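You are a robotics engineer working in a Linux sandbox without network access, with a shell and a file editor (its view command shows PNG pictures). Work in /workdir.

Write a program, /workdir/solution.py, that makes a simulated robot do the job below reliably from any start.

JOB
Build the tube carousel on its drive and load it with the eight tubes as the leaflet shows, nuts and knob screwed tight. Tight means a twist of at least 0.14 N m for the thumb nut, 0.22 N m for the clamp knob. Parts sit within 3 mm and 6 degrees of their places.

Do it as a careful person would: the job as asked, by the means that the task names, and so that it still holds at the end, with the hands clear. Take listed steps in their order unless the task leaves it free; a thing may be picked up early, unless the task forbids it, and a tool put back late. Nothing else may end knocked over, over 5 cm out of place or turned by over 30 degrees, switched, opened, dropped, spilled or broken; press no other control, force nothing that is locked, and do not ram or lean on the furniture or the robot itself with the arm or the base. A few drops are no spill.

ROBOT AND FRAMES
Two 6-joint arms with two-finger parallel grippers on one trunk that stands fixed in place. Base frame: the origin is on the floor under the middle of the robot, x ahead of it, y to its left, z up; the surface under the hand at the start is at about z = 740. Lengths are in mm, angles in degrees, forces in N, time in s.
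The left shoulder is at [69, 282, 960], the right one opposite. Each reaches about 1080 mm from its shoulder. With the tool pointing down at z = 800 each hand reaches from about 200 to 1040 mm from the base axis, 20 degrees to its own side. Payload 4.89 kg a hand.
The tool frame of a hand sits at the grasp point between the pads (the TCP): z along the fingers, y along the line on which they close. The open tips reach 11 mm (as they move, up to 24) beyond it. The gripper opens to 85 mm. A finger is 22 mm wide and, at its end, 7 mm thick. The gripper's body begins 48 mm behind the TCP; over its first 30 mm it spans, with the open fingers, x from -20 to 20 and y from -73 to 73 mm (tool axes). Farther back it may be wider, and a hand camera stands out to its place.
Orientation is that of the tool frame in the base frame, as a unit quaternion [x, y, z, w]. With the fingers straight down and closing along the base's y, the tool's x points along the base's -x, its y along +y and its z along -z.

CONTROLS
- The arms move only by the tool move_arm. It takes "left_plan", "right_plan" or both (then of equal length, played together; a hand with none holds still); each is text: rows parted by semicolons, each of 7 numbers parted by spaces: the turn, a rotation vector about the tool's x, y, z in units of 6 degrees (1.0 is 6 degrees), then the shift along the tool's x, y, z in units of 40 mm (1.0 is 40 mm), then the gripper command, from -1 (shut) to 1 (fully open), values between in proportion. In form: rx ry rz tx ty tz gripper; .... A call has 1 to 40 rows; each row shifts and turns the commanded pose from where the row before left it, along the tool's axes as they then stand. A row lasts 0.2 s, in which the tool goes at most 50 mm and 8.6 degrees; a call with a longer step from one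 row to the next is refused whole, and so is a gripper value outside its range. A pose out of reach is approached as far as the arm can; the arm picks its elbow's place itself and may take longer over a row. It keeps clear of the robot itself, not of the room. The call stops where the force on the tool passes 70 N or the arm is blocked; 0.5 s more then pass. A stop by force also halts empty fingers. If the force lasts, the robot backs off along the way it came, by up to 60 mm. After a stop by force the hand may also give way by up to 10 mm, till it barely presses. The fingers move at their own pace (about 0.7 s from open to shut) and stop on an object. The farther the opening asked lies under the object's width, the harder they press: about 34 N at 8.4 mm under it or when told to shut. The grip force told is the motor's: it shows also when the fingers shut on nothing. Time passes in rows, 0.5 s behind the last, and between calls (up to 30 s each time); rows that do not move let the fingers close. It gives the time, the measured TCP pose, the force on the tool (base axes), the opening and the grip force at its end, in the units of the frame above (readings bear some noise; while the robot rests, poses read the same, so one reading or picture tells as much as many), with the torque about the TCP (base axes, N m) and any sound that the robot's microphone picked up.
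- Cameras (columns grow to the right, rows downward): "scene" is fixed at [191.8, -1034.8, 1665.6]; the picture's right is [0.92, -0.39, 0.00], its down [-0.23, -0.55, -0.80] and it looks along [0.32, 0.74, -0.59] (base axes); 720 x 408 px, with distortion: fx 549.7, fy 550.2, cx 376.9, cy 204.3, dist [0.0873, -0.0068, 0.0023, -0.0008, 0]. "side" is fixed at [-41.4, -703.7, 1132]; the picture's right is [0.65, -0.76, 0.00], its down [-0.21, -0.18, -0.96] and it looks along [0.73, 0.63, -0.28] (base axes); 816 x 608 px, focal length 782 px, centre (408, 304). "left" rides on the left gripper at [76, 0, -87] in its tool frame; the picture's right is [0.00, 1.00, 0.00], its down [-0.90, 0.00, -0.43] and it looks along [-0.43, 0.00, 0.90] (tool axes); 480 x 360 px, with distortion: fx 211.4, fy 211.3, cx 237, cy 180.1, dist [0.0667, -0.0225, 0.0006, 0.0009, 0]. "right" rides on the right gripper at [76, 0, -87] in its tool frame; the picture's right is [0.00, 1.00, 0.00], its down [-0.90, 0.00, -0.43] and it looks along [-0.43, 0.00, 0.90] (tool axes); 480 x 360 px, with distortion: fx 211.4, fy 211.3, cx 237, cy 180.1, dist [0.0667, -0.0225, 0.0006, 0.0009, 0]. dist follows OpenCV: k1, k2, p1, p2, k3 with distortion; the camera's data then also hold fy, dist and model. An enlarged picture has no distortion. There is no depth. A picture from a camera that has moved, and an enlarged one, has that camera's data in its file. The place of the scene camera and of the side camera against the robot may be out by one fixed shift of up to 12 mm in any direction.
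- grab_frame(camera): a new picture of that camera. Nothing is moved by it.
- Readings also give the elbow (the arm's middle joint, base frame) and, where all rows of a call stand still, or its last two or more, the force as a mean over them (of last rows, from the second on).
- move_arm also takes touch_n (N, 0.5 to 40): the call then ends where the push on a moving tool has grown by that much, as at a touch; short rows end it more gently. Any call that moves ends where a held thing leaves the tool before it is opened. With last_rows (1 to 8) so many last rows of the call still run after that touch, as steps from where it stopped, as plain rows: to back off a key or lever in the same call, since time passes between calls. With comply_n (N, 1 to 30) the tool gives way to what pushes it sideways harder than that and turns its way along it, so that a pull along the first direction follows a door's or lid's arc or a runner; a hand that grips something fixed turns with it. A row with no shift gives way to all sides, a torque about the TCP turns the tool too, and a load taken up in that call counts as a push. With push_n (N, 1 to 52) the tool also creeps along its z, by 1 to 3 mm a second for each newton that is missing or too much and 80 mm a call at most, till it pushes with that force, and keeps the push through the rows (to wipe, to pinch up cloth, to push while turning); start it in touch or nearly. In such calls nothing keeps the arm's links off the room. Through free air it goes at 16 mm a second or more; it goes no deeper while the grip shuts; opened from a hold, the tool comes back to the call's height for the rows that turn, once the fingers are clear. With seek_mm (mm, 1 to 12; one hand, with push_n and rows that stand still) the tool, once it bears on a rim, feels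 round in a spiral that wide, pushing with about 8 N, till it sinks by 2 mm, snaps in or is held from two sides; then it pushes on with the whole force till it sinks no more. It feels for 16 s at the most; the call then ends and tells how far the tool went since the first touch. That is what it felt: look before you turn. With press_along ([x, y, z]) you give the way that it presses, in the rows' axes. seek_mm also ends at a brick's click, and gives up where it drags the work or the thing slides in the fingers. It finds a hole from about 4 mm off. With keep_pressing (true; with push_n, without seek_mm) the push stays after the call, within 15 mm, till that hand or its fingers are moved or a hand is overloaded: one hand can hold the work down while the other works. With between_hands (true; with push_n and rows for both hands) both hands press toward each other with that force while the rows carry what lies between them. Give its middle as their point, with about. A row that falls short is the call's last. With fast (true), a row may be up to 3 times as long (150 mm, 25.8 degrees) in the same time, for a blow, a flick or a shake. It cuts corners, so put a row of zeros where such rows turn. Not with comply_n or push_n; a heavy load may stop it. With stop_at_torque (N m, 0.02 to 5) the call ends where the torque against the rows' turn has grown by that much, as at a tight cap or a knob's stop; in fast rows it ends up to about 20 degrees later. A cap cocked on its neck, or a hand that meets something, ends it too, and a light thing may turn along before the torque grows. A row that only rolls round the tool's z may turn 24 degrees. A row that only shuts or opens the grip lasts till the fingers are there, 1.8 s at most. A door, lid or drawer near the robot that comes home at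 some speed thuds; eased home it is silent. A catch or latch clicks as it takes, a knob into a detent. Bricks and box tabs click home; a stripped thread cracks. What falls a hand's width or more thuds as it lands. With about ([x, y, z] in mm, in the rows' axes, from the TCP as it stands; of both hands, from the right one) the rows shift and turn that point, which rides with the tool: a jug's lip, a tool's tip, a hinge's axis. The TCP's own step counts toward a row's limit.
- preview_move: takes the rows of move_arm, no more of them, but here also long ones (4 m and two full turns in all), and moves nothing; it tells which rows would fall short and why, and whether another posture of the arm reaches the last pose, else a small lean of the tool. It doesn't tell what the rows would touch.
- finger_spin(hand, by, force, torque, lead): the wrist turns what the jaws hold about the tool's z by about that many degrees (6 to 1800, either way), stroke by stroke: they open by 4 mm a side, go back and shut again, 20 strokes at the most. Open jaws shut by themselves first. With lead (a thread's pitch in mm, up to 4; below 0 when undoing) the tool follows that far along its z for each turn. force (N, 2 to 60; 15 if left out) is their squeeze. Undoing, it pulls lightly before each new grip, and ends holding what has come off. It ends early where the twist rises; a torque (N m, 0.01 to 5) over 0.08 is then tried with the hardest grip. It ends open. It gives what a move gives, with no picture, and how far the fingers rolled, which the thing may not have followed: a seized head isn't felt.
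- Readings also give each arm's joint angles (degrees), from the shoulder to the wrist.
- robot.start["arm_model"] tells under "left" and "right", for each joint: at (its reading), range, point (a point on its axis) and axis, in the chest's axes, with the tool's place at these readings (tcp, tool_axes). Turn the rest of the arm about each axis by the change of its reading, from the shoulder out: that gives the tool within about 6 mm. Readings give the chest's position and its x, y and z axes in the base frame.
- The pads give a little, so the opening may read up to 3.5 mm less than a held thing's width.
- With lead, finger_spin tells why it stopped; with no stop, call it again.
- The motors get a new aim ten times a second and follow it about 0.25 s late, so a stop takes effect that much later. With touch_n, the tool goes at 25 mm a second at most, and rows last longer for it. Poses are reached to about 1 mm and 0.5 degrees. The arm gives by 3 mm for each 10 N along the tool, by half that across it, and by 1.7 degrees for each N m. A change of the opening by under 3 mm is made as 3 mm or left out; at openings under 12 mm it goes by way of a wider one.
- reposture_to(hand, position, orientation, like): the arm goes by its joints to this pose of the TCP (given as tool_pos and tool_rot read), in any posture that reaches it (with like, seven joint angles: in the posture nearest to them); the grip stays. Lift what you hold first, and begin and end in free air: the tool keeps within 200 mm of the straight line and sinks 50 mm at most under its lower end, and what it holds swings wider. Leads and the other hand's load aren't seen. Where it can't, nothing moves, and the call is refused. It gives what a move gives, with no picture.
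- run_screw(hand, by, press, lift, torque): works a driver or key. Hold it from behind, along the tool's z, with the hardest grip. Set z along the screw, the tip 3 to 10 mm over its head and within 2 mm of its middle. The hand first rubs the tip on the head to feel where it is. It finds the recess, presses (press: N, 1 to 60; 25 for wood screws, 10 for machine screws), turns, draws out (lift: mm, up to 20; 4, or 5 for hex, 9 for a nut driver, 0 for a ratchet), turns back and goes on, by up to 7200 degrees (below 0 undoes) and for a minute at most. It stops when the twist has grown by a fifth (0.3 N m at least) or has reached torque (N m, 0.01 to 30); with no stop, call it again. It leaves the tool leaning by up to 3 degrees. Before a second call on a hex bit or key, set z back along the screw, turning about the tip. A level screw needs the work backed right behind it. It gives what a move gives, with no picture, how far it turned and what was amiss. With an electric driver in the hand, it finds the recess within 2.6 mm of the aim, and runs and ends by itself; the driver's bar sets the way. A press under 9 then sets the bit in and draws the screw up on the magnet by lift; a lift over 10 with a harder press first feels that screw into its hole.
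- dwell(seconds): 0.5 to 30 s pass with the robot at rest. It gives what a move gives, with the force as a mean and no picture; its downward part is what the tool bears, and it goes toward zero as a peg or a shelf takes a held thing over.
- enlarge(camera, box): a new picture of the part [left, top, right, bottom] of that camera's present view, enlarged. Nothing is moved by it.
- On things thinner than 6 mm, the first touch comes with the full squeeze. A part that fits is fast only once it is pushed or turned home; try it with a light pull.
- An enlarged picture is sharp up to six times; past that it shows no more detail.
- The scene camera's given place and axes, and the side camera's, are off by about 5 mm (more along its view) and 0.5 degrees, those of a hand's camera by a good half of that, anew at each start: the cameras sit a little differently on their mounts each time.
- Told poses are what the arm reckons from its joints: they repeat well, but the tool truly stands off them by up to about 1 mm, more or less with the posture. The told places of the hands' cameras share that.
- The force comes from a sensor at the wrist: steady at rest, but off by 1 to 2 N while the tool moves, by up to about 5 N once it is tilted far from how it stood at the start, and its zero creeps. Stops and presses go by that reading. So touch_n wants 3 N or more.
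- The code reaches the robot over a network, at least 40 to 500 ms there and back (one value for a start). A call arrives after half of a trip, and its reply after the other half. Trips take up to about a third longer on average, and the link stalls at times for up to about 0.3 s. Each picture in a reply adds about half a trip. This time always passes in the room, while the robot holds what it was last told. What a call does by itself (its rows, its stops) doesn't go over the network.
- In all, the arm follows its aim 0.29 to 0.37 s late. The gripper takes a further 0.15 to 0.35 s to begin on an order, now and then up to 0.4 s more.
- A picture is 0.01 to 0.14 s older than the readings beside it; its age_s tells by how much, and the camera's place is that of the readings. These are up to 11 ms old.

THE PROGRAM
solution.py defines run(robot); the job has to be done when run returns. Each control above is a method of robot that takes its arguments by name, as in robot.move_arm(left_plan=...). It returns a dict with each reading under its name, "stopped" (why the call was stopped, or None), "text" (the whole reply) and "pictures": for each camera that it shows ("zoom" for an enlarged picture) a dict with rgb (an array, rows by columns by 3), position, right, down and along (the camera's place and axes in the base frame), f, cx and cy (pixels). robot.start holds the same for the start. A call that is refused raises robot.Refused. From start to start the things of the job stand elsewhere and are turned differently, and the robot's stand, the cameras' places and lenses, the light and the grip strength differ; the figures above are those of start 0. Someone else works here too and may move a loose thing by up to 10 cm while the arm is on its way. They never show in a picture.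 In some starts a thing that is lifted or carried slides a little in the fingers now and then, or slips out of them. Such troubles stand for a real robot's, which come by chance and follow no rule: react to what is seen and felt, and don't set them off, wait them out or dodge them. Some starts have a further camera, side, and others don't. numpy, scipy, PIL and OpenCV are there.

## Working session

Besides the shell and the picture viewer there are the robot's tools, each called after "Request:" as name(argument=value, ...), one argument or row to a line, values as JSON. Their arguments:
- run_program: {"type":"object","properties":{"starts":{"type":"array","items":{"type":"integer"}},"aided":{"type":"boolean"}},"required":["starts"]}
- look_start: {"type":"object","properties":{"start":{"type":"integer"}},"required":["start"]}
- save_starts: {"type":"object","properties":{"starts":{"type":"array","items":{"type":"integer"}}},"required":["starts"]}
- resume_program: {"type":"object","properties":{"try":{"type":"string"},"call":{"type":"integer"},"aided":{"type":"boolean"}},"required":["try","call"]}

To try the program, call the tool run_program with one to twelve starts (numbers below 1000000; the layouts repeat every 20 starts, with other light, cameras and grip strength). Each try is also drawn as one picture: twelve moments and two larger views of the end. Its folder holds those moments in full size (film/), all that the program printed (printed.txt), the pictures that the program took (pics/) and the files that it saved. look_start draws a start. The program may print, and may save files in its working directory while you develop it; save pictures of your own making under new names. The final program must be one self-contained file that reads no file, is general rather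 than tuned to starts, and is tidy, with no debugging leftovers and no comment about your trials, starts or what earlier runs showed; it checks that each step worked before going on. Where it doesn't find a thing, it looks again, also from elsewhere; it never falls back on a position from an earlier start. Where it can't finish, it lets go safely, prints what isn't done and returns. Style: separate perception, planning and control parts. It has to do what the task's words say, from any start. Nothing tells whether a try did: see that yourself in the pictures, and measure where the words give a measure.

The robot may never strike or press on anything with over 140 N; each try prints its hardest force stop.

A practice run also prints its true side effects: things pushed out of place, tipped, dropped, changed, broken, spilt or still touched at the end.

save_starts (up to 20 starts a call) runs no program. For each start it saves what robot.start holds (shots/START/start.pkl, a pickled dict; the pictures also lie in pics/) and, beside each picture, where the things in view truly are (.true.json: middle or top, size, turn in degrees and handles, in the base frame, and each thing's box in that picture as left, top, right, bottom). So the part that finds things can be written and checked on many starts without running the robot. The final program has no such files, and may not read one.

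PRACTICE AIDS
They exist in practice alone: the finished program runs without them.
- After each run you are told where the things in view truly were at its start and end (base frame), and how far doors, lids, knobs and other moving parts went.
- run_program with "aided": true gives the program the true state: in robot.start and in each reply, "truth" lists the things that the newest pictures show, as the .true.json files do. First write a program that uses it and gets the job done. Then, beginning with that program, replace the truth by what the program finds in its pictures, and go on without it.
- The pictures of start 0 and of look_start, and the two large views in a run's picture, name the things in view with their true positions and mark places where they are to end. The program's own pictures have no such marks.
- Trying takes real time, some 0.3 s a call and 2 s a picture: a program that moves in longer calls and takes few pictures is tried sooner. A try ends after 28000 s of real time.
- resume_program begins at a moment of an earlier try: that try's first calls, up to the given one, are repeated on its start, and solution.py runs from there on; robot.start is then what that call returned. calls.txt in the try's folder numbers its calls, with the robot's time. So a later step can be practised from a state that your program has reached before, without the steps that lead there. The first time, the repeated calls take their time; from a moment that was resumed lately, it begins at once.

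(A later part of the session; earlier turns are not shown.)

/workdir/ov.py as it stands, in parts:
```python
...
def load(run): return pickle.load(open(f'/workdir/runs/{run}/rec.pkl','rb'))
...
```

Request:
run_program(
  starts=[4,5,6,9],
  aided=true,
)

```text
start 4: the program ran to its end; ended at 1534 s after 869 calls; force stops 0; side effects: tc tube blue3 on the floor; picture: runs/018_start4/film.png
truly, at the start (base frame, mm): thrust ring middle [410.0, -129.0, 746.0], turned 20.0 degrees; lower disc middle [583.0, 189.0, 772.0], turned -76.0 degrees; upper disc middle [668.0, -424.0, 751.0], turned 3.0 degrees; spacer middle [388.0, 40.0, 760.0], turned -148.0 degrees; spacer middle [680.0, 414.0, 760.0], turned -70.0 degrees; spacer middle [397.0, 285.0, 760.0], turned 77.0 degrees; spacer middle [866.0, 141.0, 760.0], turned -105.0 degrees; cream-capped saline tube middle [755.0, 300.0, 794.0], turned -90.0 degrees; cream-capped saline tube middle [803.0, 250.0, 794.0], turned -90.0 degrees; blue-capped broth tube middle [755.0, 200.0, 794.0], turned -90.0 degrees; blue-capped broth tube middle [803.0, 150.0, 794.0], turned -90.0 degrees; blue-capped broth tube middle [755.0, 250.0, 794.0], turned -90.0 degrees; blue-capped broth tube middle [803.0, 300.0, 794.0], turned -90.0 degrees; cream-capped saline tube middle [803.0, 200.0, 794.0], turned -90.0 degrees; cream-capped saline tube middle [755.0, 150.0, 794.0], turned -90.0 degrees; thumb nut middle [502.0, -185.0, 747.0], turned -155.0 degrees
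truly, at the end (base frame, mm): thrust ring middle [614.0, -10.0, 782.0], turned 15.0 degrees; lower disc middle [614.0, -10.0, 820.0], turned -89.0 degrees; upper disc middle [614.0, -9.0, 847.0], turned 1.0 degrees; spacer middle [579.0, -45.0, 816.0], turned -97.0 degrees; spacer middle [649.0, 26.0, 816.0], turned -39.0 degrees; spacer middle [578.0, 25.0, 816.0], turned 173.0 degrees; spacer middle [798.0, 81.0, 760.0], turned -95.0 degrees; cream-capped saline tube middle [683.0, -37.0, 842.0], turned -125.0 degrees; cream-capped saline tube middle [575.0, 207.0, 749.0], turned -168.0 degrees; blue-capped broth tube middle [641.0, 59.0, 842.0], turned -62.0 degrees; blue-capped broth tube middle [62.0, 347.0, 9.0], turned -50.0 degrees; blue-capped broth tube middle [546.0, 18.0, 842.0], turned 149.0 degrees; blue-capped broth tube middle [682.0, 20.0, 842.0], turned -148.0 degrees; cream-capped saline tube middle [643.0, -77.0, 842.0], turned -39.0 degrees; cream-capped saline tube middle [546.0, -39.0, 842.0], turned -57.0 degrees; thumb nut middle [650.0, -45.0, 853.0], turned -159.0 degrees
Setback: the spacer was dropped.
Setback: the spacer was dropped.
IMPASSE the spacer can't be got at
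Setback: the thumb nut was dropped.
Setback: the clamp knob was dropped.
Setback: the blue-capped tube was dropped.
Setback: the blue-capped tube was dropped.
Setback: the blue-capped tube was dropped.
IMPASSE no blue-capped tube is to be seen
Setback: the cream-capped tube was dropped.
Setback: the cream-capped tube was dropped.
Setback: the cream-capped tube was dropped.
Setback: the fingers closed to 12.0 mm, not on the cream-capped tube.
Setback: the fingers closed to 12.0 mm, not on the cream-capped tube.
Setback: the cream-capped tube isn't where it was thought to be.
Setback: the cream-capped tube lies otherwise than was thought.
Setback: the cream-capped tube was dropped.
Stopped: the cream-capped tube doesn't get fitted. Not fitted: 1 x cream-capped tube.

start 5: the program ran to its end; ended at 1417 s after 742 calls; force stops 0; side effects: none; picture: runs/018_start5/film.png
truly, at the start (base frame, mm): thrust ring middle [591.0, 387.0, 746.0], turned 83.0 degrees; lower disc middle [607.0, 208.0, 772.0], turned -85.0 degrees; upper disc middle [558.0, -225.0, 751.0], turned -89.0 degrees; spacer middle [885.0, 341.0, 760.0], turned -33.0 degrees; spacer middle [718.0, 67.0, 760.0], turned -123.0 degrees; spacer middle [446.0, 176.0, 760.0], turned 103.0 degrees; spacer middle [925.0, 163.0, 760.0], turned -34.0 degrees; cream-capped saline tube middle [755.0, 300.0, 794.0], turned -90.0 degrees; cream-capped saline tube middle [803.0, 250.0, 794.0], turned -90.0 degrees; blue-capped broth tube middle [755.0, 200.0, 794.0], turned -90.0 degrees; blue-capped broth tube middle [803.0, 150.0, 794.0], turned -90.0 degrees; blue-capped broth tube middle [755.0, 250.0, 794.0], turned -90.0 degrees; blue-capped broth tube middle [803.0, 300.0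, 794.0], turned -90.0 degrees; cream-capped saline tube middle [803.0, 200.0, 794.0], turned -90.0 degrees; cream-capped saline tube middle [755.0, 150.0, 794.0], turned -90.0 degrees; thumb nut middle [576.0, -369.0, 747.0], turned -139.0 degrees
truly, at the end (base frame, mm): thrust ring middle [614.0, -11.0, 782.0], turned 53.0 degrees; lower disc middle [614.0, -10.0, 820.0], turned -87.0 degrees; upper disc middle [614.0, -10.0, 847.0], turned -87.0 degrees; spacer middle [647.0, 27.0, 816.0], turned -15.0 degrees; spacer middle [581.0, -47.0, 816.0], turned 31.0 degrees; spacer middle [577.0, 24.0, 816.0], turned 70.0 degrees; spacer middle [651.0, -44.0, 816.0], turned -110.0 degrees; cream-capped saline tube middle [683.0, -35.0, 842.0], turned -101.0 degrees; cream-capped saline tube middle [645.0, -78.0, 842.0], turned 171.0 degrees; blue-capped broth tube middle [544.0, 15.0, 842.0], turned -177.0 degrees; blue-capped broth tube middle [582.0, 57.0, 842.0], turned 100.0 degrees; blue-capped broth tube middle [638.0, 59.0, 842.0], turned 91.0 degrees; blue-capped broth tube middle [680.0, 22.0, 842.0], turned -54.0 degrees; cream-capped saline tube middle [589.0, -79.0, 842.0], turned -125.0 degrees; cream-capped saline tube middle [547.0, -41.0, 842.0], turned -77.0 degrees; thumb nut middle [648.0, 27.0, 853.0], turned -86.0 degrees
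Setback: the thrust ring was dropped.
Setback: the thumb nut isn't where it was thought to be.
Setback: the lower disc was dropped.
Setback: the spacer was dropped.
Setback: the thumb nut was dropped.
Setback: the thumb nut isn't where it was thought to be.
Setback: the blue-capped tube was dropped.
Setback: the blue-capped tube doesn't go into its place.
Setback: the blue-capped tube was dropped.
Setback: the blue-capped tube was dropped.
Setback: the blue-capped tube isn't where it was thought to be.
Setback: the blue-capped tube was dropped.
Setback: the cream-capped tube was dropped.
Setback: the cream-capped tube isn't where it was thought to be.
Setback: the cream-capped tube was dropped.
Setback: the fingers closed to 12.4 mm, not on the cream-capped tube.
Setback: the fingers closed to 12.1 mm, not on the cream-capped tube.
Setback: the cream-capped tube isn't where it was thought to be.
Setback: the cream-capped tube isn't where it was thought to be.
Setback: the cream-capped tube isn't where it was thought to be.
Setback: the cream-capped tube isn't where it was thought to be.
The carousel is built, tightened and loaded.

start 6: the program ran to its end; ended at 1114 s after 566 calls; force stops 0; side effects: none; picture: runs/018_start6/film.png
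truly, at the start (base frame, mm): thrust ring middle [399.0, 119.0, 746.0], turned -14.0 degrees; lower disc middle [582.0, 218.0, 772.0], turned 155.0 degrees; upper disc middle [656.0, -239.0, 751.0], turned -93.0 degrees; spacer middle [766.0, 377.0, 760.0], turned 126.0 degrees; spacer middle [434.0, 323.0, 760.0], turned -177.0 degrees; spacer middle [854.0, 392.0, 760.0], turned 105.0 degrees; spacer middle [658.0, 433.0, 760.0], turned 139.0 degrees; cream-capped saline tube middle [755.0, 300.0, 794.0], turned -90.0 degrees; cream-capped saline tube middle [803.0, 250.0, 794.0], turned -90.0 degrees; blue-capped broth tube middle [755.0, 200.0, 794.0], turned -90.0 degrees; blue-capped broth tube middle [803.0, 150.0, 794.0], turned -90.0 degrees; blue-capped broth tube middle [755.0, 250.0, 794.0], turned -90.0 degrees; blue-capped broth tube middle [803.0, 300.0, 794.0], turned -90.0 degrees; cream-capped saline tube middle [803.0, 200.0, 794.0], turned -90.0 degrees; cream-capped saline tube middle [755.0, 150.0, 794.0], turned -90.0 degrees; thumb nut middle [583.0, -387.0, 747.0], turned -170.0 degrees
truly, at the end (base frame, mm): thrust ring middle [614.0, -11.0, 782.0], turned -15.0 degrees; lower disc middle [614.0, -10.0, 820.0], turned -180.0 degrees; upper disc middle [615.0, -10.0, 847.0], turned -89.0 degrees; spacer middle [650.0, 26.0, 816.0], turned 170.0 degrees; spacer middle [578.0, 25.0, 816.0], turned 154.0 degrees; spacer middle [650.0, -45.0, 816.0], turned 65.0 degrees; spacer middle [579.0, -46.0, 816.0], turned 126.0 degrees; cream-capped saline tube middle [547.0, -38.0, 842.0], turned -149.0 degrees; cream-capped saline tube middle [643.0, -78.0, 842.0], turned 29.0 degrees; blue-capped broth tube middle [682.0, 18.0, 842.0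], turned -60.0 degrees; blue-capped broth tube middle [642.0, 58.0, 842.0], turned -165.0 degrees; blue-capped broth tube middle [546.0, 18.0, 842.0], turned -118.0 degrees; blue-capped broth tube middle [586.0, 59.0, 842.0], turned 102.0 degrees; cream-capped saline tube middle [586.0, -79.0, 842.0], turned -104.0 degrees; cream-capped saline tube middle [683.0, -38.0, 842.0], turned -76.0 degrees; thumb nut middle [579.0, -45.0, 853.0], turned -128.0 degrees
Setback: the lower disc was dropped.
Setback: the spacer was dropped.
Setback: the thumb nut isn't where it was thought to be.
Setback: the clamp knob was dropped.
Setback: the clamp knob isn't where it was thought to be.
Setback: the blue-capped tube was dropped.
Setback: the blue-capped tube was dropped.
Setback: the blue-capped tube was dropped.
Setback: the cream-capped tube was dropped.
Setback: the cream-capped tube was dropped.
Setback: the cream-capped tube slipped out of the fingers.
The carousel is built, tightened and loaded.

start 9: the program ran to its end; ended at 1355 s after 657 calls; force stops 0; side effects: none; picture: runs/018_start9/film.png
truly, at the start (base frame, mm): thrust ring middle [369.0, -37.0, 746.0], turned -8.0 degrees; lower disc middle [612.0, 240.0, 772.0], turned -96.0 degrees; upper disc middle [624.0, -205.0, 751.0], turned -93.0 degrees; spacer middle [394.0, 175.0, 760.0], turned 164.0 degrees; spacer middle [421.0, 16.0, 760.0], turned 30.0 degrees; spacer middle [636.0, 478.0, 760.0], turned 90.0 degrees; spacer middle [393.0, 87.0, 760.0], turned 55.0 degrees; cream-capped saline tube middle [755.0, 300.0, 794.0], turned -90.0 degrees; cream-capped saline tube middle [803.0, 250.0, 794.0], turned -90.0 degrees; blue-capped broth tube middle [755.0, 200.0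, 794.0], turned -90.0 degrees; blue-capped broth tube middle [803.0, 150.0, 794.0], turned -90.0 degrees; blue-capped broth tube middle [755.0, 250.0, 794.0], turned -90.0 degrees; blue-capped broth tube middle [803.0, 300.0, 794.0], turned -90.0 degrees; cream-capped saline tube middle [803.0, 200.0, 794.0], turned -90.0 degrees; cream-capped saline tube middle [755.0, 150.0, 794.0], turned -90.0 degrees; thumb nut middle [608.0, -436.0, 747.0], turned 163.0 degrees
truly, at the end (base frame, mm): thrust ring middle [614.0, -10.0, 782.0], turned 44.0 degrees; lower disc middle [614.0, -10.0, 820.0], turned -88.0 degrees; upper disc middle [614.0, -10.0, 847.0], turned -88.0 degrees; spacer middle [577.0, 24.0, 816.0], turned 166.0 degrees; spacer middle [650.0, -44.0, 816.0], turned 34.0 degrees; spacer middle [649.0, 26.0, 816.0], turned -5.0 degrees; spacer middle [579.0, -47.0, 816.0], turned 98.0 degrees; cream-capped saline tube middle [684.0, -36.0, 842.0], turned -66.0 degrees; cream-capped saline tube middle [644.0, -77.0, 842.0], turned 27.0 degrees; blue-capped broth tube middle [682.0, 21.0, 842.0], turned -58.0 degrees; blue-capped broth tube middle [583.0, 58.0, 842.0], turned -132.0 degrees; blue-capped broth tube middle [640.0, 59.0, 842.0], turned -104.0 degrees; blue-capped broth tube middle [544.0, 15.0, 842.0], turned -166.0 degrees; cream-capped saline tube middle [587.0, -79.0, 842.0], turned -100.0 degrees; cream-capped saline tube middle [546.0, -41.0, 842.0], turned -68.0 degrees; thumb nut middle [577.0, 24.0, 853.0], turned -127.0 degrees
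Setback: the thrust ring was dropped.
Setback: the spacer was dropped.
Setback: the spacer was dropped.
Setback: the thumb nut was dropped.
Setback: the thumb nut was dropped.
Setback: the clamp knob was dropped.
IMPASSE the clamp knob can't be got at
Setback: the blue-capped tube was dropped.
Setback: the blue-capped tube was dropped.
Setback: the cream-capped tube was dropped.
Setback: the cream-capped tube was dropped.
Setback: the cream-capped tube was dropped.
The carousel is built, tightened and loaded.
```

```bash
cd /workdir && cat > dr.sh <<'E'
#!/bin/bash
# dr.sh RUN : drops, what was recognised and planned after them
grep -E "DROP|IMPASSE|SETBACK|RECOGNISED.*lean|on post.*q0.[6-9]| plan .*lean [1-9][0-9]* [(N]| plan .*None| plan .* 7[45][0-9]\.[0-9 ]*\] lean|SEARCH|STRAIGHTEN|^END|Error" runs/$1/trace.txt | awk '/DROP|SETBACK/{on=6} on>0{print; on--}' | sed -E 's/ +/ /g; s/-capped//; s/\.[0-9]+//g; s/array//g' | grep -v "SEARCH\|on post\|was dropped" | cut -c1-170
E
chmod +x dr.sh; ./dr.sh 018_start4
```

```text
113 190 DROP spacer [509. 125. 762.] row 6
124 199 RECOGNISED orange [483. 130. 750.] ('spacer', ([483, 129, 749. ]), 'lean 90')
124 199 plan spacer [473 112 749. ] lean 90 ('left', 'tilt 45>45', ([ 0., 0., 45.]), 'cost 71', ([474, 129, 740. ]), 'lean -0') 0s
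186 332 DROP spacer [801. 85. 838.] row 6
194 341 RECOGNISED orange [805. 83. 750.] ('spacer', ([798, 80, 760. ]), 'lean 0')
194 341 plan spacer [798 80 740. ] lean 0 None 3s
194 341 plan spacer [798 80 740. ] lean 0 None 3s
247 468 DROP thumb nut [649. -45. 857.] row 1
255 478 plan thumb nut [492 -52 740. ] lean 0 ('right', 'tilt 15>15', ([ 0., 0., 45.]), 'cost 51', ([649, 25, 846. ]), 'lean -0') 2s
286 542 DROP clamp knob [614. -8. 877.] row 1
293 551 plan blue tube [755 199 744. ] lean 0 ('left', 'tilt 0>0', ([ 0., 0., 45.]), 'cost 12', ([682, 19, 792. ]), 'lean -0') 0s
301 573 DROP blue tube [650. 132. 819.] row 11
312 579 RECOGNISED blue [624. 232. 750.] ('blue tube', ([624, 233, 749 ]), 'lean 90')
312 579 plan blue tube [647 144 749 ] lean 90 ('left', 'tilt 45>45', ([ 0., 0., 45.]), 'cost 77', ([553, 189, 740. ]), 'lean -0') 0s
344 655 DROP blue tube [669. 76. 909.] row 19
354 661 RECOGNISED blue [760. 92. 750.] ('blue tube', ([759, 91, 749 ]), 'lean 90')
354 661 plan blue tube [668 78 749 ] lean 90 None 0s
354 661 plan blue tube [668 78 749 ] lean 90 ('left', 'tilt 0>0', ([ 0., 0., 45.]), 'cost 57', ([602, 176, 749 ]), 'lean -90') 2s
396 766 DROP blue tube [706. 178. 814.] row 10
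534 920 plan blue tube [802 300. 744. ] lean 0 ('left', 'tilt 0>0', ([ 0., 0., 45.]), 'cost 18', ([682, 19, 792. ]), 'lean -0') 0s
666 1113 DROP cream tube [629. 150. 789.] row 3
678 1122 RECOGNISED cream [551. 203. 750.] ('cream tube', ([550, 203, 749 ]), 'lean 90')
678 1122 plan cream tube [624 149 749 ] lean 90 ('left', 'tilt 45>45', ([ 0., 0., 45.]), 'cost 71', ([554, 169, 740. ]), 'lean -0') 0s
710 1202 DROP cream tube [664. 87. 939.] row 21
720 1210 RECOGNISED cream [751. 41. 750.] ('cream tube', ([753, 38 , 749 ]), 'lean 90')
720 1210 plan cream tube [699 112 749 ] lean 90 None 0s
720 1210 plan cream tube [699 112 749 ] lean 90 ('left', 'tilt 35>35', ([-18, 25 , 45. ]), 'cost 118', ([602, 176, 749 ]), 'lean -90') 4s
762 1324 DROP cream tube [597. -51. 939.] row 21
776 1336 RECOGNISED cream [ 627. -123. 750.] ('cream tube', ([ 626 , -123, 749 ]), 'lean 90')
778 1336 RECOGNISED cream [611. -46. 750.] ('cream tube', ([571, -49, 888. ]), 'lean 0')
783 1355 SETBACK the fingers closed to 12 mm, not on the cream tube
792 1371 SETBACK the fingers closed to 12 mm, not on the cream tube
799 1384 SETBACK the cream tube isn't where it was thought to be
804 1390 plan cream tube [692 -59 749 ] lean 90 ('left', 'tilt 55>35', ([-45, -45, 45. ]), 'cost 172', ([ 554, -170, 740. ]), 'lean -0') 0s
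807 1400 SETBACK the cream tube lies otherwise than was thought
812 1406 plan cream tube [ 688 -186 749 ] lean 90 None 0s
812 1406 plan cream tube [ 688 -186 749 ] lean 90 ('right', 'tilt 0>0', ([ 0., 0., 45.]), 'cost 18', ([ 554, -180, 749 ]), 'lean 90') 0s
856 1518 DROP cream tube [611. 13. 935.] row 24
868 1529 RECOGNISED cream [584. 169. 750.] ('cream tube', ([584, 165, 749 ]), 'lean 90')
```

```bash
cd /workdir && awk '$1>=393 && $1<=408' runs/018_start4/trace.txt | cut -c1-200; cat > tr.py <<'E'
import sys,pickle
# tr.py RUN a b word : truth of things with that word in calls a..b
log=pickle.load(open(f'/workdir/runs/{sys.argv[1]}/rec.pkl','rb'))[1]; C=[None]+[e for e in log if e[0]!='overlay']; last=None
for n in range(int(sys.argv[2]),int(sys.argv[3])+1):
    T=[([round(x) for x in t['centre']],[round(x) for x in t['foot_top_z']]) for t in C[n][2].get('truth') or [] if sys.argv[4] in t['name'] and (len(sys.argv)<6 or t['centre'][2]<float(sys.argv[5]))]
    if T and T!=last: print(n,C[n][2].get('clock'),T)
    last=T or last
E
python3 tr.py 018_start4 393 420 blue 780
```

```text
393 758     move l 1  [802.4, 150.2, 844.6] q6 -34.7 tilt 0 F [0.3, -0.7, -0.8] w 18.1 25.9 
394 758   locate blue-capped tube [803.03 149.91 744.  ] moved [ 0.07 -0.39] yaw -45.00 q0.81 v0.56 col 1.00
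395 762     move l 10 {'touch_n': 25} [802.6, 150.5, 889.9] q6 -34.7 tilt 0 F [0.6, -0.7, -0.9] w 18.1 25.7 
395 762 PUT  [682.36  19.58 792.  ]
396 766     move l 13  [696.4, 116.1, 914.8] q6 -12.8 tilt 1 F [0.5, -0.7, -0.8] w 24.8 0.0 
396 766 DROP blue-capped tube [706. 178. 814.] row 10
397 767     dwel r 1 {'seconds': 1.0} [400.1, -381.6, 1058.3] q6 -17.0 tilt 0 F [0.2, -0.1, 0.1] w 85.3 0.0 
397 767 SETBACK the blue-capped tube was dropped
397 767 REGROUP
397 767 EMPTY 
398 769     move l 1  [696.4, 116.1, 914.8] q6 -12.9 tilt 0 F [0.7, -0.5, -0.8] w 32.8 0.1 ['heard: thud, thud']
399 772     move l 13 {'touch_n': 20} [696.5, 116.3, 979.6] q6 -12.9 tilt 0 F [0.7, -0.6, -0.4] w 32.8 0.1 
400 774     move l 3  [696.4, 116.2, 980.0] q6 -12.9 tilt 0 F [0.8, -0.9, -1.0] w 85.3 0.2 
401 774   locate upper disc [614.76 -10.47 836.  ] moved [ 0.21 -0.43] yaw 1.19 q0.54 v0.61 col 0.89
401 774 SCAN 
403 774   on post blue-capped tube [ 0.47 -0.95 42.  ] yaw 1.19 q0.00 v0.59 col 0.00
404 774   on post blue-capped tube [ 1.16 -1.53 38.47] yaw 1.17 q0.15 v0.84 col 0.00
405 778     move l 6  [695.8, 117.0, 1079.9] q6 14.4 tilt 1 F [0.1, -0.5, -0.4] w 85.3 0.0 
405 778 SCAN 
407 778   on post blue-capped tube [-0.4  1.2 45. ] yaw 1.19 q0.00 v0.85 col 0.00
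408 778   on post blue-capped tube [-0.8 -0.4 30. ] yaw 1.19 q0.00 v0.78 col 0.00
408 778 SEARCH 
396 765.5 [([699, 132, 755], [740, 770])]
397 767.3 [([243, 240, 749], [736, 762])]
398 768.7 [([122, 283, 12], [-4, 28])]
399 772.2 [([62, 347, 9], [-2, 20])]
```

```bash
cd /workdir && for s in 5 6 9; do echo == $s; ./dr.sh 018_start$s; done
```

```text
== 5
83 112 DROP thrust ring [614. -10. 892.] row 28
90 120 plan thumb nut [724 2 740. ] lean 0 ('right', 'tilt 15>15', ([11, 3, 45. ]), 'cost 132', ([649 , 25, 846. ]), 'lean -0') 6s
92 131 SETBACK the thumb nut isn't where it was thought to be
97 139 RECOGNISED brass [721. -76. 750.] ('thumb nut', ([720, -76, 749. ]), 'lean 0')
97 139 plan spacer [718 67 740. ] lean 0 ('left', 'tilt 0>0', ([ 0., 0., 45.]), 'cost 22', ([649 , 25, 796. ]), 'lean -0') 1s
97 139 plan thumb nut [ 689 -141 740. ] lean 0 ('right', 'tilt 0>0', ([ 0., 0., 45.]), 'cost 30', ([649, -44, 846. ]), 'lean -0') 1s
97 139 plan thumb nut [720 -76 740. ] lean 0 ('right', 'tilt 15>15', ([ 0., 0., 45.]), 'cost 54', ([649, -44, 846. ]), 'lean -0') 4s
107 168 DROP lower disc [614. -9. 875.] row 0
125 198 DROP spacer [579. 26. 833.] row 7
232 414 DROP thumb nut [ 566. -118. 882.] row 13
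241 423 RECOGNISED brass [ 566. -121. 750.] ('thumb nut', ([ 565 , -121, 749. ]), 'lean 0')
241 423 plan thumb nut [ 565 -121 740. ] lean 0 ('right', 'tilt 15>15', ([ 0., 0., 45.]), 'cost 56', ([577, -44 , 846. ]), 'lean -0') 3s
257 460 SETBACK the thumb nut isn't where it was thought to be
281 486 RECOGNISED brass [ 577. -368. 750.] ('thumb nut', ([ 577, -368, 749. ]), 'lean 0')
282 486 plan thumb nut [ 577 -368 740. ] lean 0 ('right', 'tilt 0>0', ([ 0., 0., 45.]), 'cost 40', ([649, 25, 846. ]), 'lean -0') 1s
296 519 STRAIGHTEN_CAROUSEL 
317 568 DROP blue tube [681. 20. 860.] row 24
328 575 RECOGNISED blue [744. 2. 750.] ('blue tube', ([695, 25, 888. ]), 'lean 0')
356 664 SETBACK the blue tube doesn't go into its place
362 676 SETBACK the blue tube isn't where it was thought to be
370 678 RECOGNISED blue [634. 131. 750.] ('blue tube', ([631, 131, 749 ]), 'lean 90')
370 678 plan blue tube [542 152 749 ] lean 90 None 0s
370 678 plan blue tube [542 152 749 ] lean 90 ('left', 'tilt 0>0', ([ 0., 0., 45.]), 'cost 11', ([553, 240, 749 ]), 'lean 90') 1s
412 777 DROP blue tube [655. 137. 789.] row 10
422 786 RECOGNISED blue [735. 69. 750.] ('blue tube', ([733, 69, 749 ]), 'lean 90')
422 786 plan blue tube [664. 129 749 ] lean 90 None 0s
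422 786 plan blue tube [664. 129 749 ] lean 90 ('left', 'tilt 25>25', ([-15, 13, 45. ]), 'cost 111', ([601, 177 , 749 ]), 'lean -90') 3s
464 886 DROP blue tube [759. 194. 789.] row 1
473 895 RECOGNISED blue [680. 265. 750.] ('blue tube', ([680, 263, 749 ]), 'lean 90')
473 895 plan blue tube [601 309 749 ] lean 90 None 0s
473 895 plan blue tube [601 309 749 ] lean 90 ('left', 'tilt 0>0', ([ 0., 0., 45.]), 'cost 11', ([553, 240, 749 ]), 'lean 90') 0s
493 941 SETBACK the blue tube isn't where it was thought to be
495 948 SETBACK the left hand has no clear way to [626. 259. 909.]
500 954 RECOGNISED blue [554. 171. 750.] ('blue tube', ([552, 188, 832. ]), 'lean 0')
500 954 plan blue tube [552 188 740. ] lean 0 ('left', 'tilt 0>0', ([ 0., 0., 45.]), 'cost 11', ([584, 58, 792. ]), 'lean -0') 0s
522 1000 DROP blue tube [704. 269. 814.] row 12
530 1009 RECOGNISED blue [641. 345. 750.] ('blue tube', ([642, 344, 749 ]), 'lean 90')
530 1009 plan blue tube [700 273 749 ] lean 90 ('left', 'tilt 15>75', ([ 0., 0., 45.]), 'cost 122', ([553, 310, 740. ]), 'lean -0') 0s
562 1083 DROP cream tube [629. 151. 879.] row 8
574 1089 RECOGNISED cream [529. 182. 750.] ('cream tube', ([528 , 181, 749 ]), 'lean 90')
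576 1089 RECOGNISED cream [ 606. -132. 750.] ('cream tube', ([577, -17, 888. ]), 'lean 0')
580 1105 SETBACK the cream tube isn't where it was thought to be
585 1111 plan cream tube [616. 153 749 ] lean 90 ('left', 'tilt 45>45', ([ 0., 0., 45.]), 'cost 69', ([553, 170, 740. ]), 'lean -0') 0s
596 1137 plan cream tube [551 170 740. ] lean 0 ('left', 'tilt 0>0', ([ 0., 0., 45.]), 'cost 12', ([545, -41, 792. ]), 'lean -0') 0s
633 1212 DROP cream tube [607. -24. 939.] row 20
643 1218 RECOGNISED cream [708. -38. 750.] ('cream tube', ([634, -41, 888. ]), 'lean 0')
644 1218 RECOGNISED cream [614. -55. 750.] ('cream tube', ([573, -44, 888. ]), 'lean 0')
649 1236 SETBACK the fingers closed to 12 mm, not on the cream tube
658 1253 SETBACK the fingers closed to 12 mm, not on the cream tube
665 1265 SETBACK the cream tube isn't where it was thought to be
672 1276 SETBACK the cream tube isn't where it was thought to be
680 1282 RECOGNISED cream [ 628. -167. 750.] ('cream tube', ([ 625, -170, 749 ]), 'lean 90')
681 1282 RECOGNISED cream [549. 23. 750.] ('cream tube', ([579, 23, 888. ]), 'lean 0')
682 1282 RECOGNISED cream [686. -62. 750.] ('cream tube', ([640, -31, 888. ]), 'lean 0')
683 1282 RECOGNISED cream [661. 43. 750.] ('cream tube', ([637, 26, 888. ]), 'lean 0')
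686 1300 SETBACK the cream tube isn't where it was thought to be
695 1317 SETBACK the cream tube isn't where it was thought to be
700 1323 plan cream tube [ 694 -108 749 ] lean 90 ('right', 'tilt 45>45', ([ 0., 0., 45.]), 'cost 76', ([ 554, -169, 740. ]), 'lean -0') 0s
710 1350 plan cream tube [ 553 -168 740. ] lean 0 ('right', 'tilt 0>0', ([ 0., 0., 45.]), 'cost 9', ([586, -78, 792. ]), 'lean -0') 0s
== 6
98 164 DROP lower disc [614. -11. 892.] row 24
142 254 DROP spacer [712. 298. 883.] row 14
149 263 RECOGNISED orange [717. 309. 750.] ('spacer', ([712, 305, 760. ]), 'lean 0')
149 263 plan spacer [712 305 740. ] lean 0 ('left', 'tilt 0>0', ([ 0., 0., 45.]), 'cost 41', ([648, -45, 796. ]), 'lean -0') 1s
223 446 SETBACK the thumb nut isn't where it was thought to be
231 455 RECOGNISED brass [485. 74. 750.] ('thumb nut', ([484, 73, 749. ]), 'lean 0')
231 455 plan thumb nut [484 73 740. ] lean 0 ('left', 'tilt 0>0', ([ 0., 0., 45.]), 'cost 25', ([579, 24, 846. ]), 'lean -0') 1s
265 531 DROP clamp knob [541. -93. 886.] row 15
273 540 RECOGNISED red [556. -97. 750.] ('clamp knob', ([553, -96, 760]), 'lean 38')
273 540 plan clamp knob [ 550 -105 748] lean 38 ('right', 'tilt 25>63', ([ -5, -20, 45. ]), 'cost 141', ([ 533, -170, 740]), 'lean -0') 1s
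283 573 SETBACK the clamp knob isn't where it was thought to be
285 584 SETBACK the right hand has no clear way to [ 678. -209. 882.]
289 587 RECOGNISED red [ 508. -165. 750.] ('clamp knob', ([ 506, -166, 755. ]), 'lean 0')
289 587 plan clamp knob [ 506 -166 740. ] lean 0 ('right', 'tilt 0>0', ([ 0., 0., 45.]), 'cost 11', ([615, -10, 865 ]), 'lean -0') 0s
325 661 DROP blue tube [636. 159. 789.] row 8
346 679 RECOGNISED blue [454. 205. 750.] ('blue tube', ([453, 204, 749 ]), 'lean 90')
346 679 plan blue tube [517 270 749 ] lean 90 ('left', 'tilt 45>45', ([ 0., 0., 45.]), 'cost 73', ([473, 229 , 740. ]), 'lean -0') 0s
378 752 DROP blue tube [670. 125. 879.] row 16
391 763 RECOGNISED blue [554. 262. 750.] ('blue tube', ([553, 261, 749 ]), 'lean 90')
391 763 plan blue tube [534 171 749 ] lean 90 ('left', 'tilt 35>55', ([ 0., 0., 45.]), 'cost 87', ([553, 229, 740. ]), 'lean -0') 0s
423 839 DROP blue tube [620. 145. 789.] row 20
431 846 RECOGNISED blue [637. 122. 750.] ('blue tube', ([620 , 144, 832. ]), 'lean 0')
431 846 plan blue tube [620 144 740. ] lean 0 ('left', 'tilt 0>0', ([ 0., 0., 45.]), 'cost 9', ([584 , 57, 792. ]), 'lean -0') 0s
468 924 DROP cream tube [545. -38. 939.] row 25
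478 931 RECOGNISED cream [609. -38. 750.] ('cream tube', ([549, -24, 932. ]), 'lean 0')
518 1017 DROP cream tube [665. 131. 934.] row 21
526 1023 RECOGNISED cream [713. 219. 750.] ('cream tube', ([712, 218, 749 ]), 'lean 90')
526 1023 plan cream tube [667 137 749 ] lean 90 None 0s
526 1023 plan cream tube [667 137 749 ] lean 90 ('left', 'tilt 0>0', ([ 0., 0., 45.]), 'cost 11', ([602, 176, 749 ]), 'lean -90') 1s
532 1042 SETBACK the cream tube slipped out of the fingers
539 1050 RECOGNISED cream [574. 215. 750.] ('cream tube', ([575, 215 , 749 ]), 'lean 90')
540 1050 plan cream tube [531 133 749 ] lean 90 ('left', 'tilt 45>45', ([ 0., 0., 45.]), 'cost 71', ([553, 169, 740. ]), 'lean -0') 0s
== 9
83 128 DROP thrust ring [454. -28. 813.] row 6
90 138 RECOGNISED brass [447. -21. 750.] ('thrust ring', ([447, -20, 746. ]), 'lean 0')
90 138 plan thrust ring [447 -20 740. ] lean 0 ('right', 'tilt 0>0', ([ 0., 0., 45.]), 'cost 57', ([613, -10, 804. ]), 'lean -0') 2s
150 284 DROP spacer [466. 34. 843.] row 9
160 294 RECOGNISED orange [469. 33. 750.] ('spacer', ([464, 34, 760. ]), 'lean 0')
160 294 plan spacer [464 34 740. ] lean 0 ('left', 'tilt 0>0', ([ 0., 0., 45.]), 'cost 19', ([578, -46, 796. ]), 'lean -0') 0s
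197 377 DROP spacer [644. 257. 762.] row 7
205 387 RECOGNISED orange [660. 232. 750.] ('spacer', ([659, 232, 749. ]), 'lean 90')
205 387 plan spacer [644 245 749. ] lean 90 ('left', 'tilt 45>45', ([ 0., 0., 45.]), 'cost 75', ([554, 230, 740. ]), 'lean -0') 0s
278 556 DROP thumb nut [ 659. -188. 912.] row 16
287 564 RECOGNISED brass [ 624. -340. 750.] ('thumb nut', ([ 622, -338, 751. ]), 'lean 90')
287 564 plan thumb nut [ 630 -343 751. ] lean 90 ('right', 'tilt 45>45', ([ 0., 0., 45.]), 'cost 96', ([ 552, -329, 745]), 'lean -0') 0s
317 646 DROP thumb nut [ 594. -217. 912.] row 15
325 655 RECOGNISED brass [ 594. -218. 750.] ('thumb nut', ([ 594, -217, 749. ]), 'lean 0')
326 655 plan thumb nut [ 594 -217 740. ] lean 0 ('right', 'tilt 0>0', ([ 0., 0., 45.]), 'cost 33', ([578, 25, 846. ]), 'lean -0') 0s
339 687 STRAIGHTEN_CAROUSEL 
346 707 DROP clamp knob [613. -10. 892.] row 24
393 776 RECOGNISED red [424. 568. 750.] ('clamp knob', ([427, 567, 760. ]), 'lean 90')
393 776 plan clamp knob [414 559 760. ] lean 90 None 0s
393 776 plan clamp knob [414 559 760. ] lean 90 None 0s
430 856 DROP blue tube [802. 150. 784.] row 8
438 866 RECOGNISED blue [824. 128. 750.] ('blue tube', ([801, 150, 836. ]), 'lean 0')
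438 866 plan blue tube [801 150 744. ] lean 0 ('left', 'tilt 0>0', ([ 0., 0., 45.]), 'cost 18', ([584, 57, 792. ]), 'lean -0') 0s
460 922 DROP blue tube [614. 170. 939.] row 20
468 929 RECOGNISED blue [541. 97. 750.] ('blue tube', ([540, 95, 749 ]), 'lean 90')
468 929 plan blue tube [602 163 749 ] lean 90 None 0s
468 929 plan blue tube [602 163 749 ] lean 90 ('left', 'tilt 0>0', ([ 0., 0., 45.]), 'cost 8', ([522, 197, 749 ]), 'lean -90') 1s
510 1035 DROP cream tube [629. 149. 938.] row 10
522 1043 RECOGNISED cream [578. 227. 750.] ('cream tube', ([577, 228, 749 ]), 'lean 90')
522 1043 plan cream tube [626 150 749 ] lean 90 ('left', 'tilt 45>45', ([ 0., 0., 45.]), 'cost 74', ([554 , 190, 740. ]), 'lean -0') 0s
554 1127 DROP cream tube [648. 180. 939.] row 17
565 1134 RECOGNISED cream [556. 226. 750.] ('cream tube', ([554, 226, 749 ]), 'lean 90')
565 1134 plan cream tube [636 184 749 ] lean 90 ('left', 'tilt 45>45', ([ 0., 0., 45.]), 'cost 71', ([554, 210, 740. ]), 'lean -0') 0s
612 1249 DROP cream tube [668. 156. 789.] row 10
621 1258 RECOGNISED cream [730. 83. 750.] ('cream tube', ([731, 83, 749 ]), 'lean 90')
621 1258 plan cream tube [670 152 749 ] lean 90 None 0s
621 1258 plan cream tube [670 152 749 ] lean 90 ('left', 'tilt 0>0', ([ 0., 0., 45.]), 'cost 31', ([602, 177, 749 ]), 'lean -90') 2s
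```

```bash
cd /workdir && f(){ awk -v a=$2 -v b=$3 '$1>=a && $1<=b' runs/$1/trace.txt | sed -E 's/ +/ /g; s/-capped//' | cut -c1-165; }; f 018_start5 322 357 | grep -v "SCAN\|EMPTY"; python3 tr.py 018_start5 317 370 blue | cut -c1-200 | head -5
```

```text
322 575 locate upper disc [614.51 -10.67 836. ] moved [ 1.33 -0.96] yaw 1.38 q0.72 v0.72 col 1.00
324 575 on post blue tube [-1.29 -0.17 47.75] yaw 1.35 q0.23 v1.00 col 0.08
325 575 on post blue tube [-0.46 -0.18 39.56] yaw 1.34 q0.14 v0.79 col 0.00
326 575 on post blue tube [ 1.26 0.41 30.82] yaw 1.38 q0.00 v0.78 col 0.00
327 575 on post blue tube [ 1.27 1.3 45.15] yaw 1.37 q0.00 v0.39 col 0.00
328 575 locate blue tube [711.41 15.43 740. ] moved [ 1.89 -0.61] yaw 0.00 q0.37 v0.52 col 0.96
328 575 locate blue tube [695.53 25.75 796. ] moved [8.64 0.2 ] yaw 0.00 q0.48 v0.75 col 1.00
328 575 locate blue tube [676.79 29.8 840. ] moved [ 7.68 -3.22] yaw 0.00 q0.19 v1.00 col 0.62
328 575 leaning blue tube [738.75 1.56 749.2 ] lean 90 az -39 q0.29 v0.39 col 0.95
328 575 RECOGNISED blue [744. 2. 750.] ('blue tube', array([695.53, 25.75, 888. ]), 'lean 0')
328 575 SEARCH 
328 575 ADVANCE blue tube
328 575 SEARCH 
328 575 plan blue tube [695.53 25.75 796. ] lean 0 ('left', 'tilt 0>0', array([ 0., 0., 45.]), 'cost 2', array([682.17, 19.29, 792. ]), 'lean -0') 0.1s
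328 575 PICK 
329 579 move l 4 [695.9, 25.1, 941.7] q6 6.4 tilt 0 F [-0.1, 0.5, 0.3] w 29.9 0.0 
330 579 locate blue tube [695.18 25.37 796. ] moved [-0.36 -0.38] yaw 0.00 q0.42 v0.74 col 1.00
331 583 move l 12 {'touch_n': 8.0} [695.9, 25.2, 896.8] q6 6.5 tilt 0 F [0.1, 0.1, 0.4] w 29.9 0.1 
332 585 move l 1 [695.2, 23.3, 896.5] q6 6.6 tilt 0 F [-1.8, -3.7, 0.5] w 18.9 23.7 
333 585 locate blue tube [694.92 23.34 796. ] moved [-0.26 -2.03] yaw -15.00 q0.44 v0.60 col 1.00
334 588 move l 10 {'touch_n': 25} [695.0, 23.9, 942.1] q6 6.6 tilt 0 F [-0.6, -1.8, 0.9] w 18.4 21.4 
334 588 PUT [682.17 19.29 792. ]
335 590 move l 4 [682.9, 19.6, 960.2] q6 -6.2 tilt 0 F [0.1, 0.7, 0.4] w 18.4 21.6 
336 590 in grip blue tube shift [ 0.01 0.03 -6.76] turn [-0. 0. 0.4] in tool [ -0.04 0.36 107.52] q0.40 v0.80
337 590 locate upper disc [614.19 -9.72 836. ] moved [-0.32 0.95] yaw 4.45 q0.65 v0.68 col 0.94
337 590 LOWER [680.15 23.81 792. ]
338 592 move l 3 [680.5, 23.8, 952.8] q6 -7.0 tilt 0 F [0.0, 0.3, 0.8] w 18.4 20.6 
339 594 move l 19 {'touch_n': 8.0} [681.7, 23.2, 944.3] q6 -7.1 tilt 1 F [0.7, -0.7, 4.0] w 18.4 20.9 ["stopped in row 8 (left hand): the force on the tool changed b
339 594 SEEK
340 611 move l 2 {'push_n': 10, 'seek_mm': 4} [685.0, 24.7, 940.4] q6 -7.9 tilt 1 F [-0.1, -1.8, 8.0] w 18.0 21.2 ['the left tool went since the first touch: [3.5, 2
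341 613 move l 13 {'touch_n': 8.0} [685.1, 25.0, 941.8] q6 -7.9 tilt 1 F [0.7, -1.0, 2.8] w 18.0 21.1 ["stopped in row 3 (left hand): the force on the tool changed b
342 615 move l 6 {'touch_n': 25} [683.7, 25.3, 965.3] q6 -7.8 tilt 1 F [0.4, 0.3, -0.4] w 18.0 20.8 
343 615 in grip blue tube shift [0. 0.02 2.73] turn [-0. -0. 0.08] in tool [ -0.02 0.35 104.79] q0.31 v0.78
344 615 locate upper disc [613.83 -9.61 836. ] moved [-0.35 0.11] yaw 3.75 q0.55 v0.69 col 0.95
344 615 LOWER [680.2 23.12 792. ]
345 617 move l 3 [681.1, 22.7, 950.1] q6 -7.0 tilt 1 F [0.3, 0.0, 1.2] w 18.0 21.2 
346 619 move l 19 {'touch_n': 8.0} [681.4, 22.1, 941.7] q6 -7.0 tilt 1 F [0.4, -0.5, 3.5] w 18.0 20.9 ["stopped in row 8 (left hand): the force on the tool changed b
346 619 SEEK
347 636 move l 2 {'push_n': 10, 'seek_mm': 4} [684.8, 22.9, 937.7] q6 -7.1 tilt 0 F [-0.5, -0.6, 9.1] w 18.0 21.1 ['the left tool went since the first touch: [3.6, 0
348 637 move l 13 {'touch_n': 8.0} [685.3, 22.8, 938.2] q6 -7.2 tilt 1 F [1.4, -0.3, 2.3] w 18.0 20.4 ["stopped in row 3 (left hand): the force on the tool changed b
349 639 move l 6 {'touch_n': 25} [684.2, 23.6, 963.8] q6 -6.7 tilt 0 F [0.3, 0.3, 0.0] w 18.0 20.9 
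350 639 in grip blue tube shift [0.01 0.03 4.23] turn [-0. 0. 0.27] in tool [ 0. 0.37 100.56] q0.36 v0.78
351 639 locate upper disc [613.34 -9.61 836. ] moved [-0.49 0. ] yaw 3.68 q0.54 v0.67 col 0.94
351 639 LOWER [679.75 23.04 792. ]
352 641 move l 3 [680.9, 22.9, 945.3] q6 -7.5 tilt 0 F [1.2, 0.4, 0.5] w 18.0 21.1 
353 643 move l 18 {'touch_n': 8.0} [681.1, 21.9, 938.0] q6 -7.0 tilt 1 F [0.7, 0.2, 3.1] w 18.0 21.1 ["stopped in row 7 (left hand): the force on the tool changed by
353 643 SEEK
354 661 move l 2 {'push_n': 10, 'seek_mm': 4} [677.9, 18.6, 934.5] q6 -6.6 tilt 0 F [2.9, 1.0, 8.3] w 18.0 21.0 ['the left tool went since the first touch: [-2.7, -3
355 662 move l 13 {'touch_n': 8.0} [677.4, 18.2, 935.3] q6 -6.5 tilt 0 F [1.9, 0.7, 3.4] w 18.0 20.9 ["stopped in row 3 (left hand): the force on the tool changed by
356 664 move l 6 {'touch_n': 25} [676.3, 19.1, 959.4] q6 -6.6 tilt 1 F [0.0, 0.2, -0.1] w 18.0 20.5 
356 664 SETBACK the blue tube doesn't go into its place
356 664 REGROUP
357 666 move l 5 {'touch_n': 20} [676.2, 18.9, 979.8] q6 -6.6 tilt 1 F [0.1, -0.1, -0.5] w 18.0 20.3 
357 666 SET_DOWN [553.48 150.24 740. ]
317 568.0 [([685, 20, 845], [794, 896]), ([803, 150, 794], [744, 844]), ([755, 250, 794], [744, 844]), ([803, 300, 794], [744, 844])]
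332 585.0 [([683, 23, 845], [794, 896]), ([803, 150, 794], [744, 844]), ([755, 250, 794], [744, 844]), ([803, 300, 794], [744, 844])]
334 588.2 [([689, 24, 890], [839, 941]), ([803, 150, 794], [744, 844]), ([755, 250, 794], [744, 844]), ([803, 300, 794], [744, 844])]
335 589.9 [([677, 22, 908], [856, 959]), ([803, 150, 794], [744, 844]), ([755, 250, 794], [744, 844]), ([803, 300, 794], [744, 844])]
338 591.8 [([675, 26, 900], [849, 952]), ([803, 150, 794], [744, 844]), ([755, 250, 794], [744, 844]), ([803, 300, 794], [744, 844])]
```

```bash
cd /workdir && grep "in grip blue" runs/018_start5/trace.txt | awk '{print $1, $(NF-1)}' | tr '\n' ' '; python3 ov.py 018_start5 a 4 0.75 p323 p328 p330 p333 336 p336 p643 p644
```

```text
336 q0.40 343 q0.31 350 q0.36 398 q0.79 450 q0.71 508 q0.73 548 q0.79 
```

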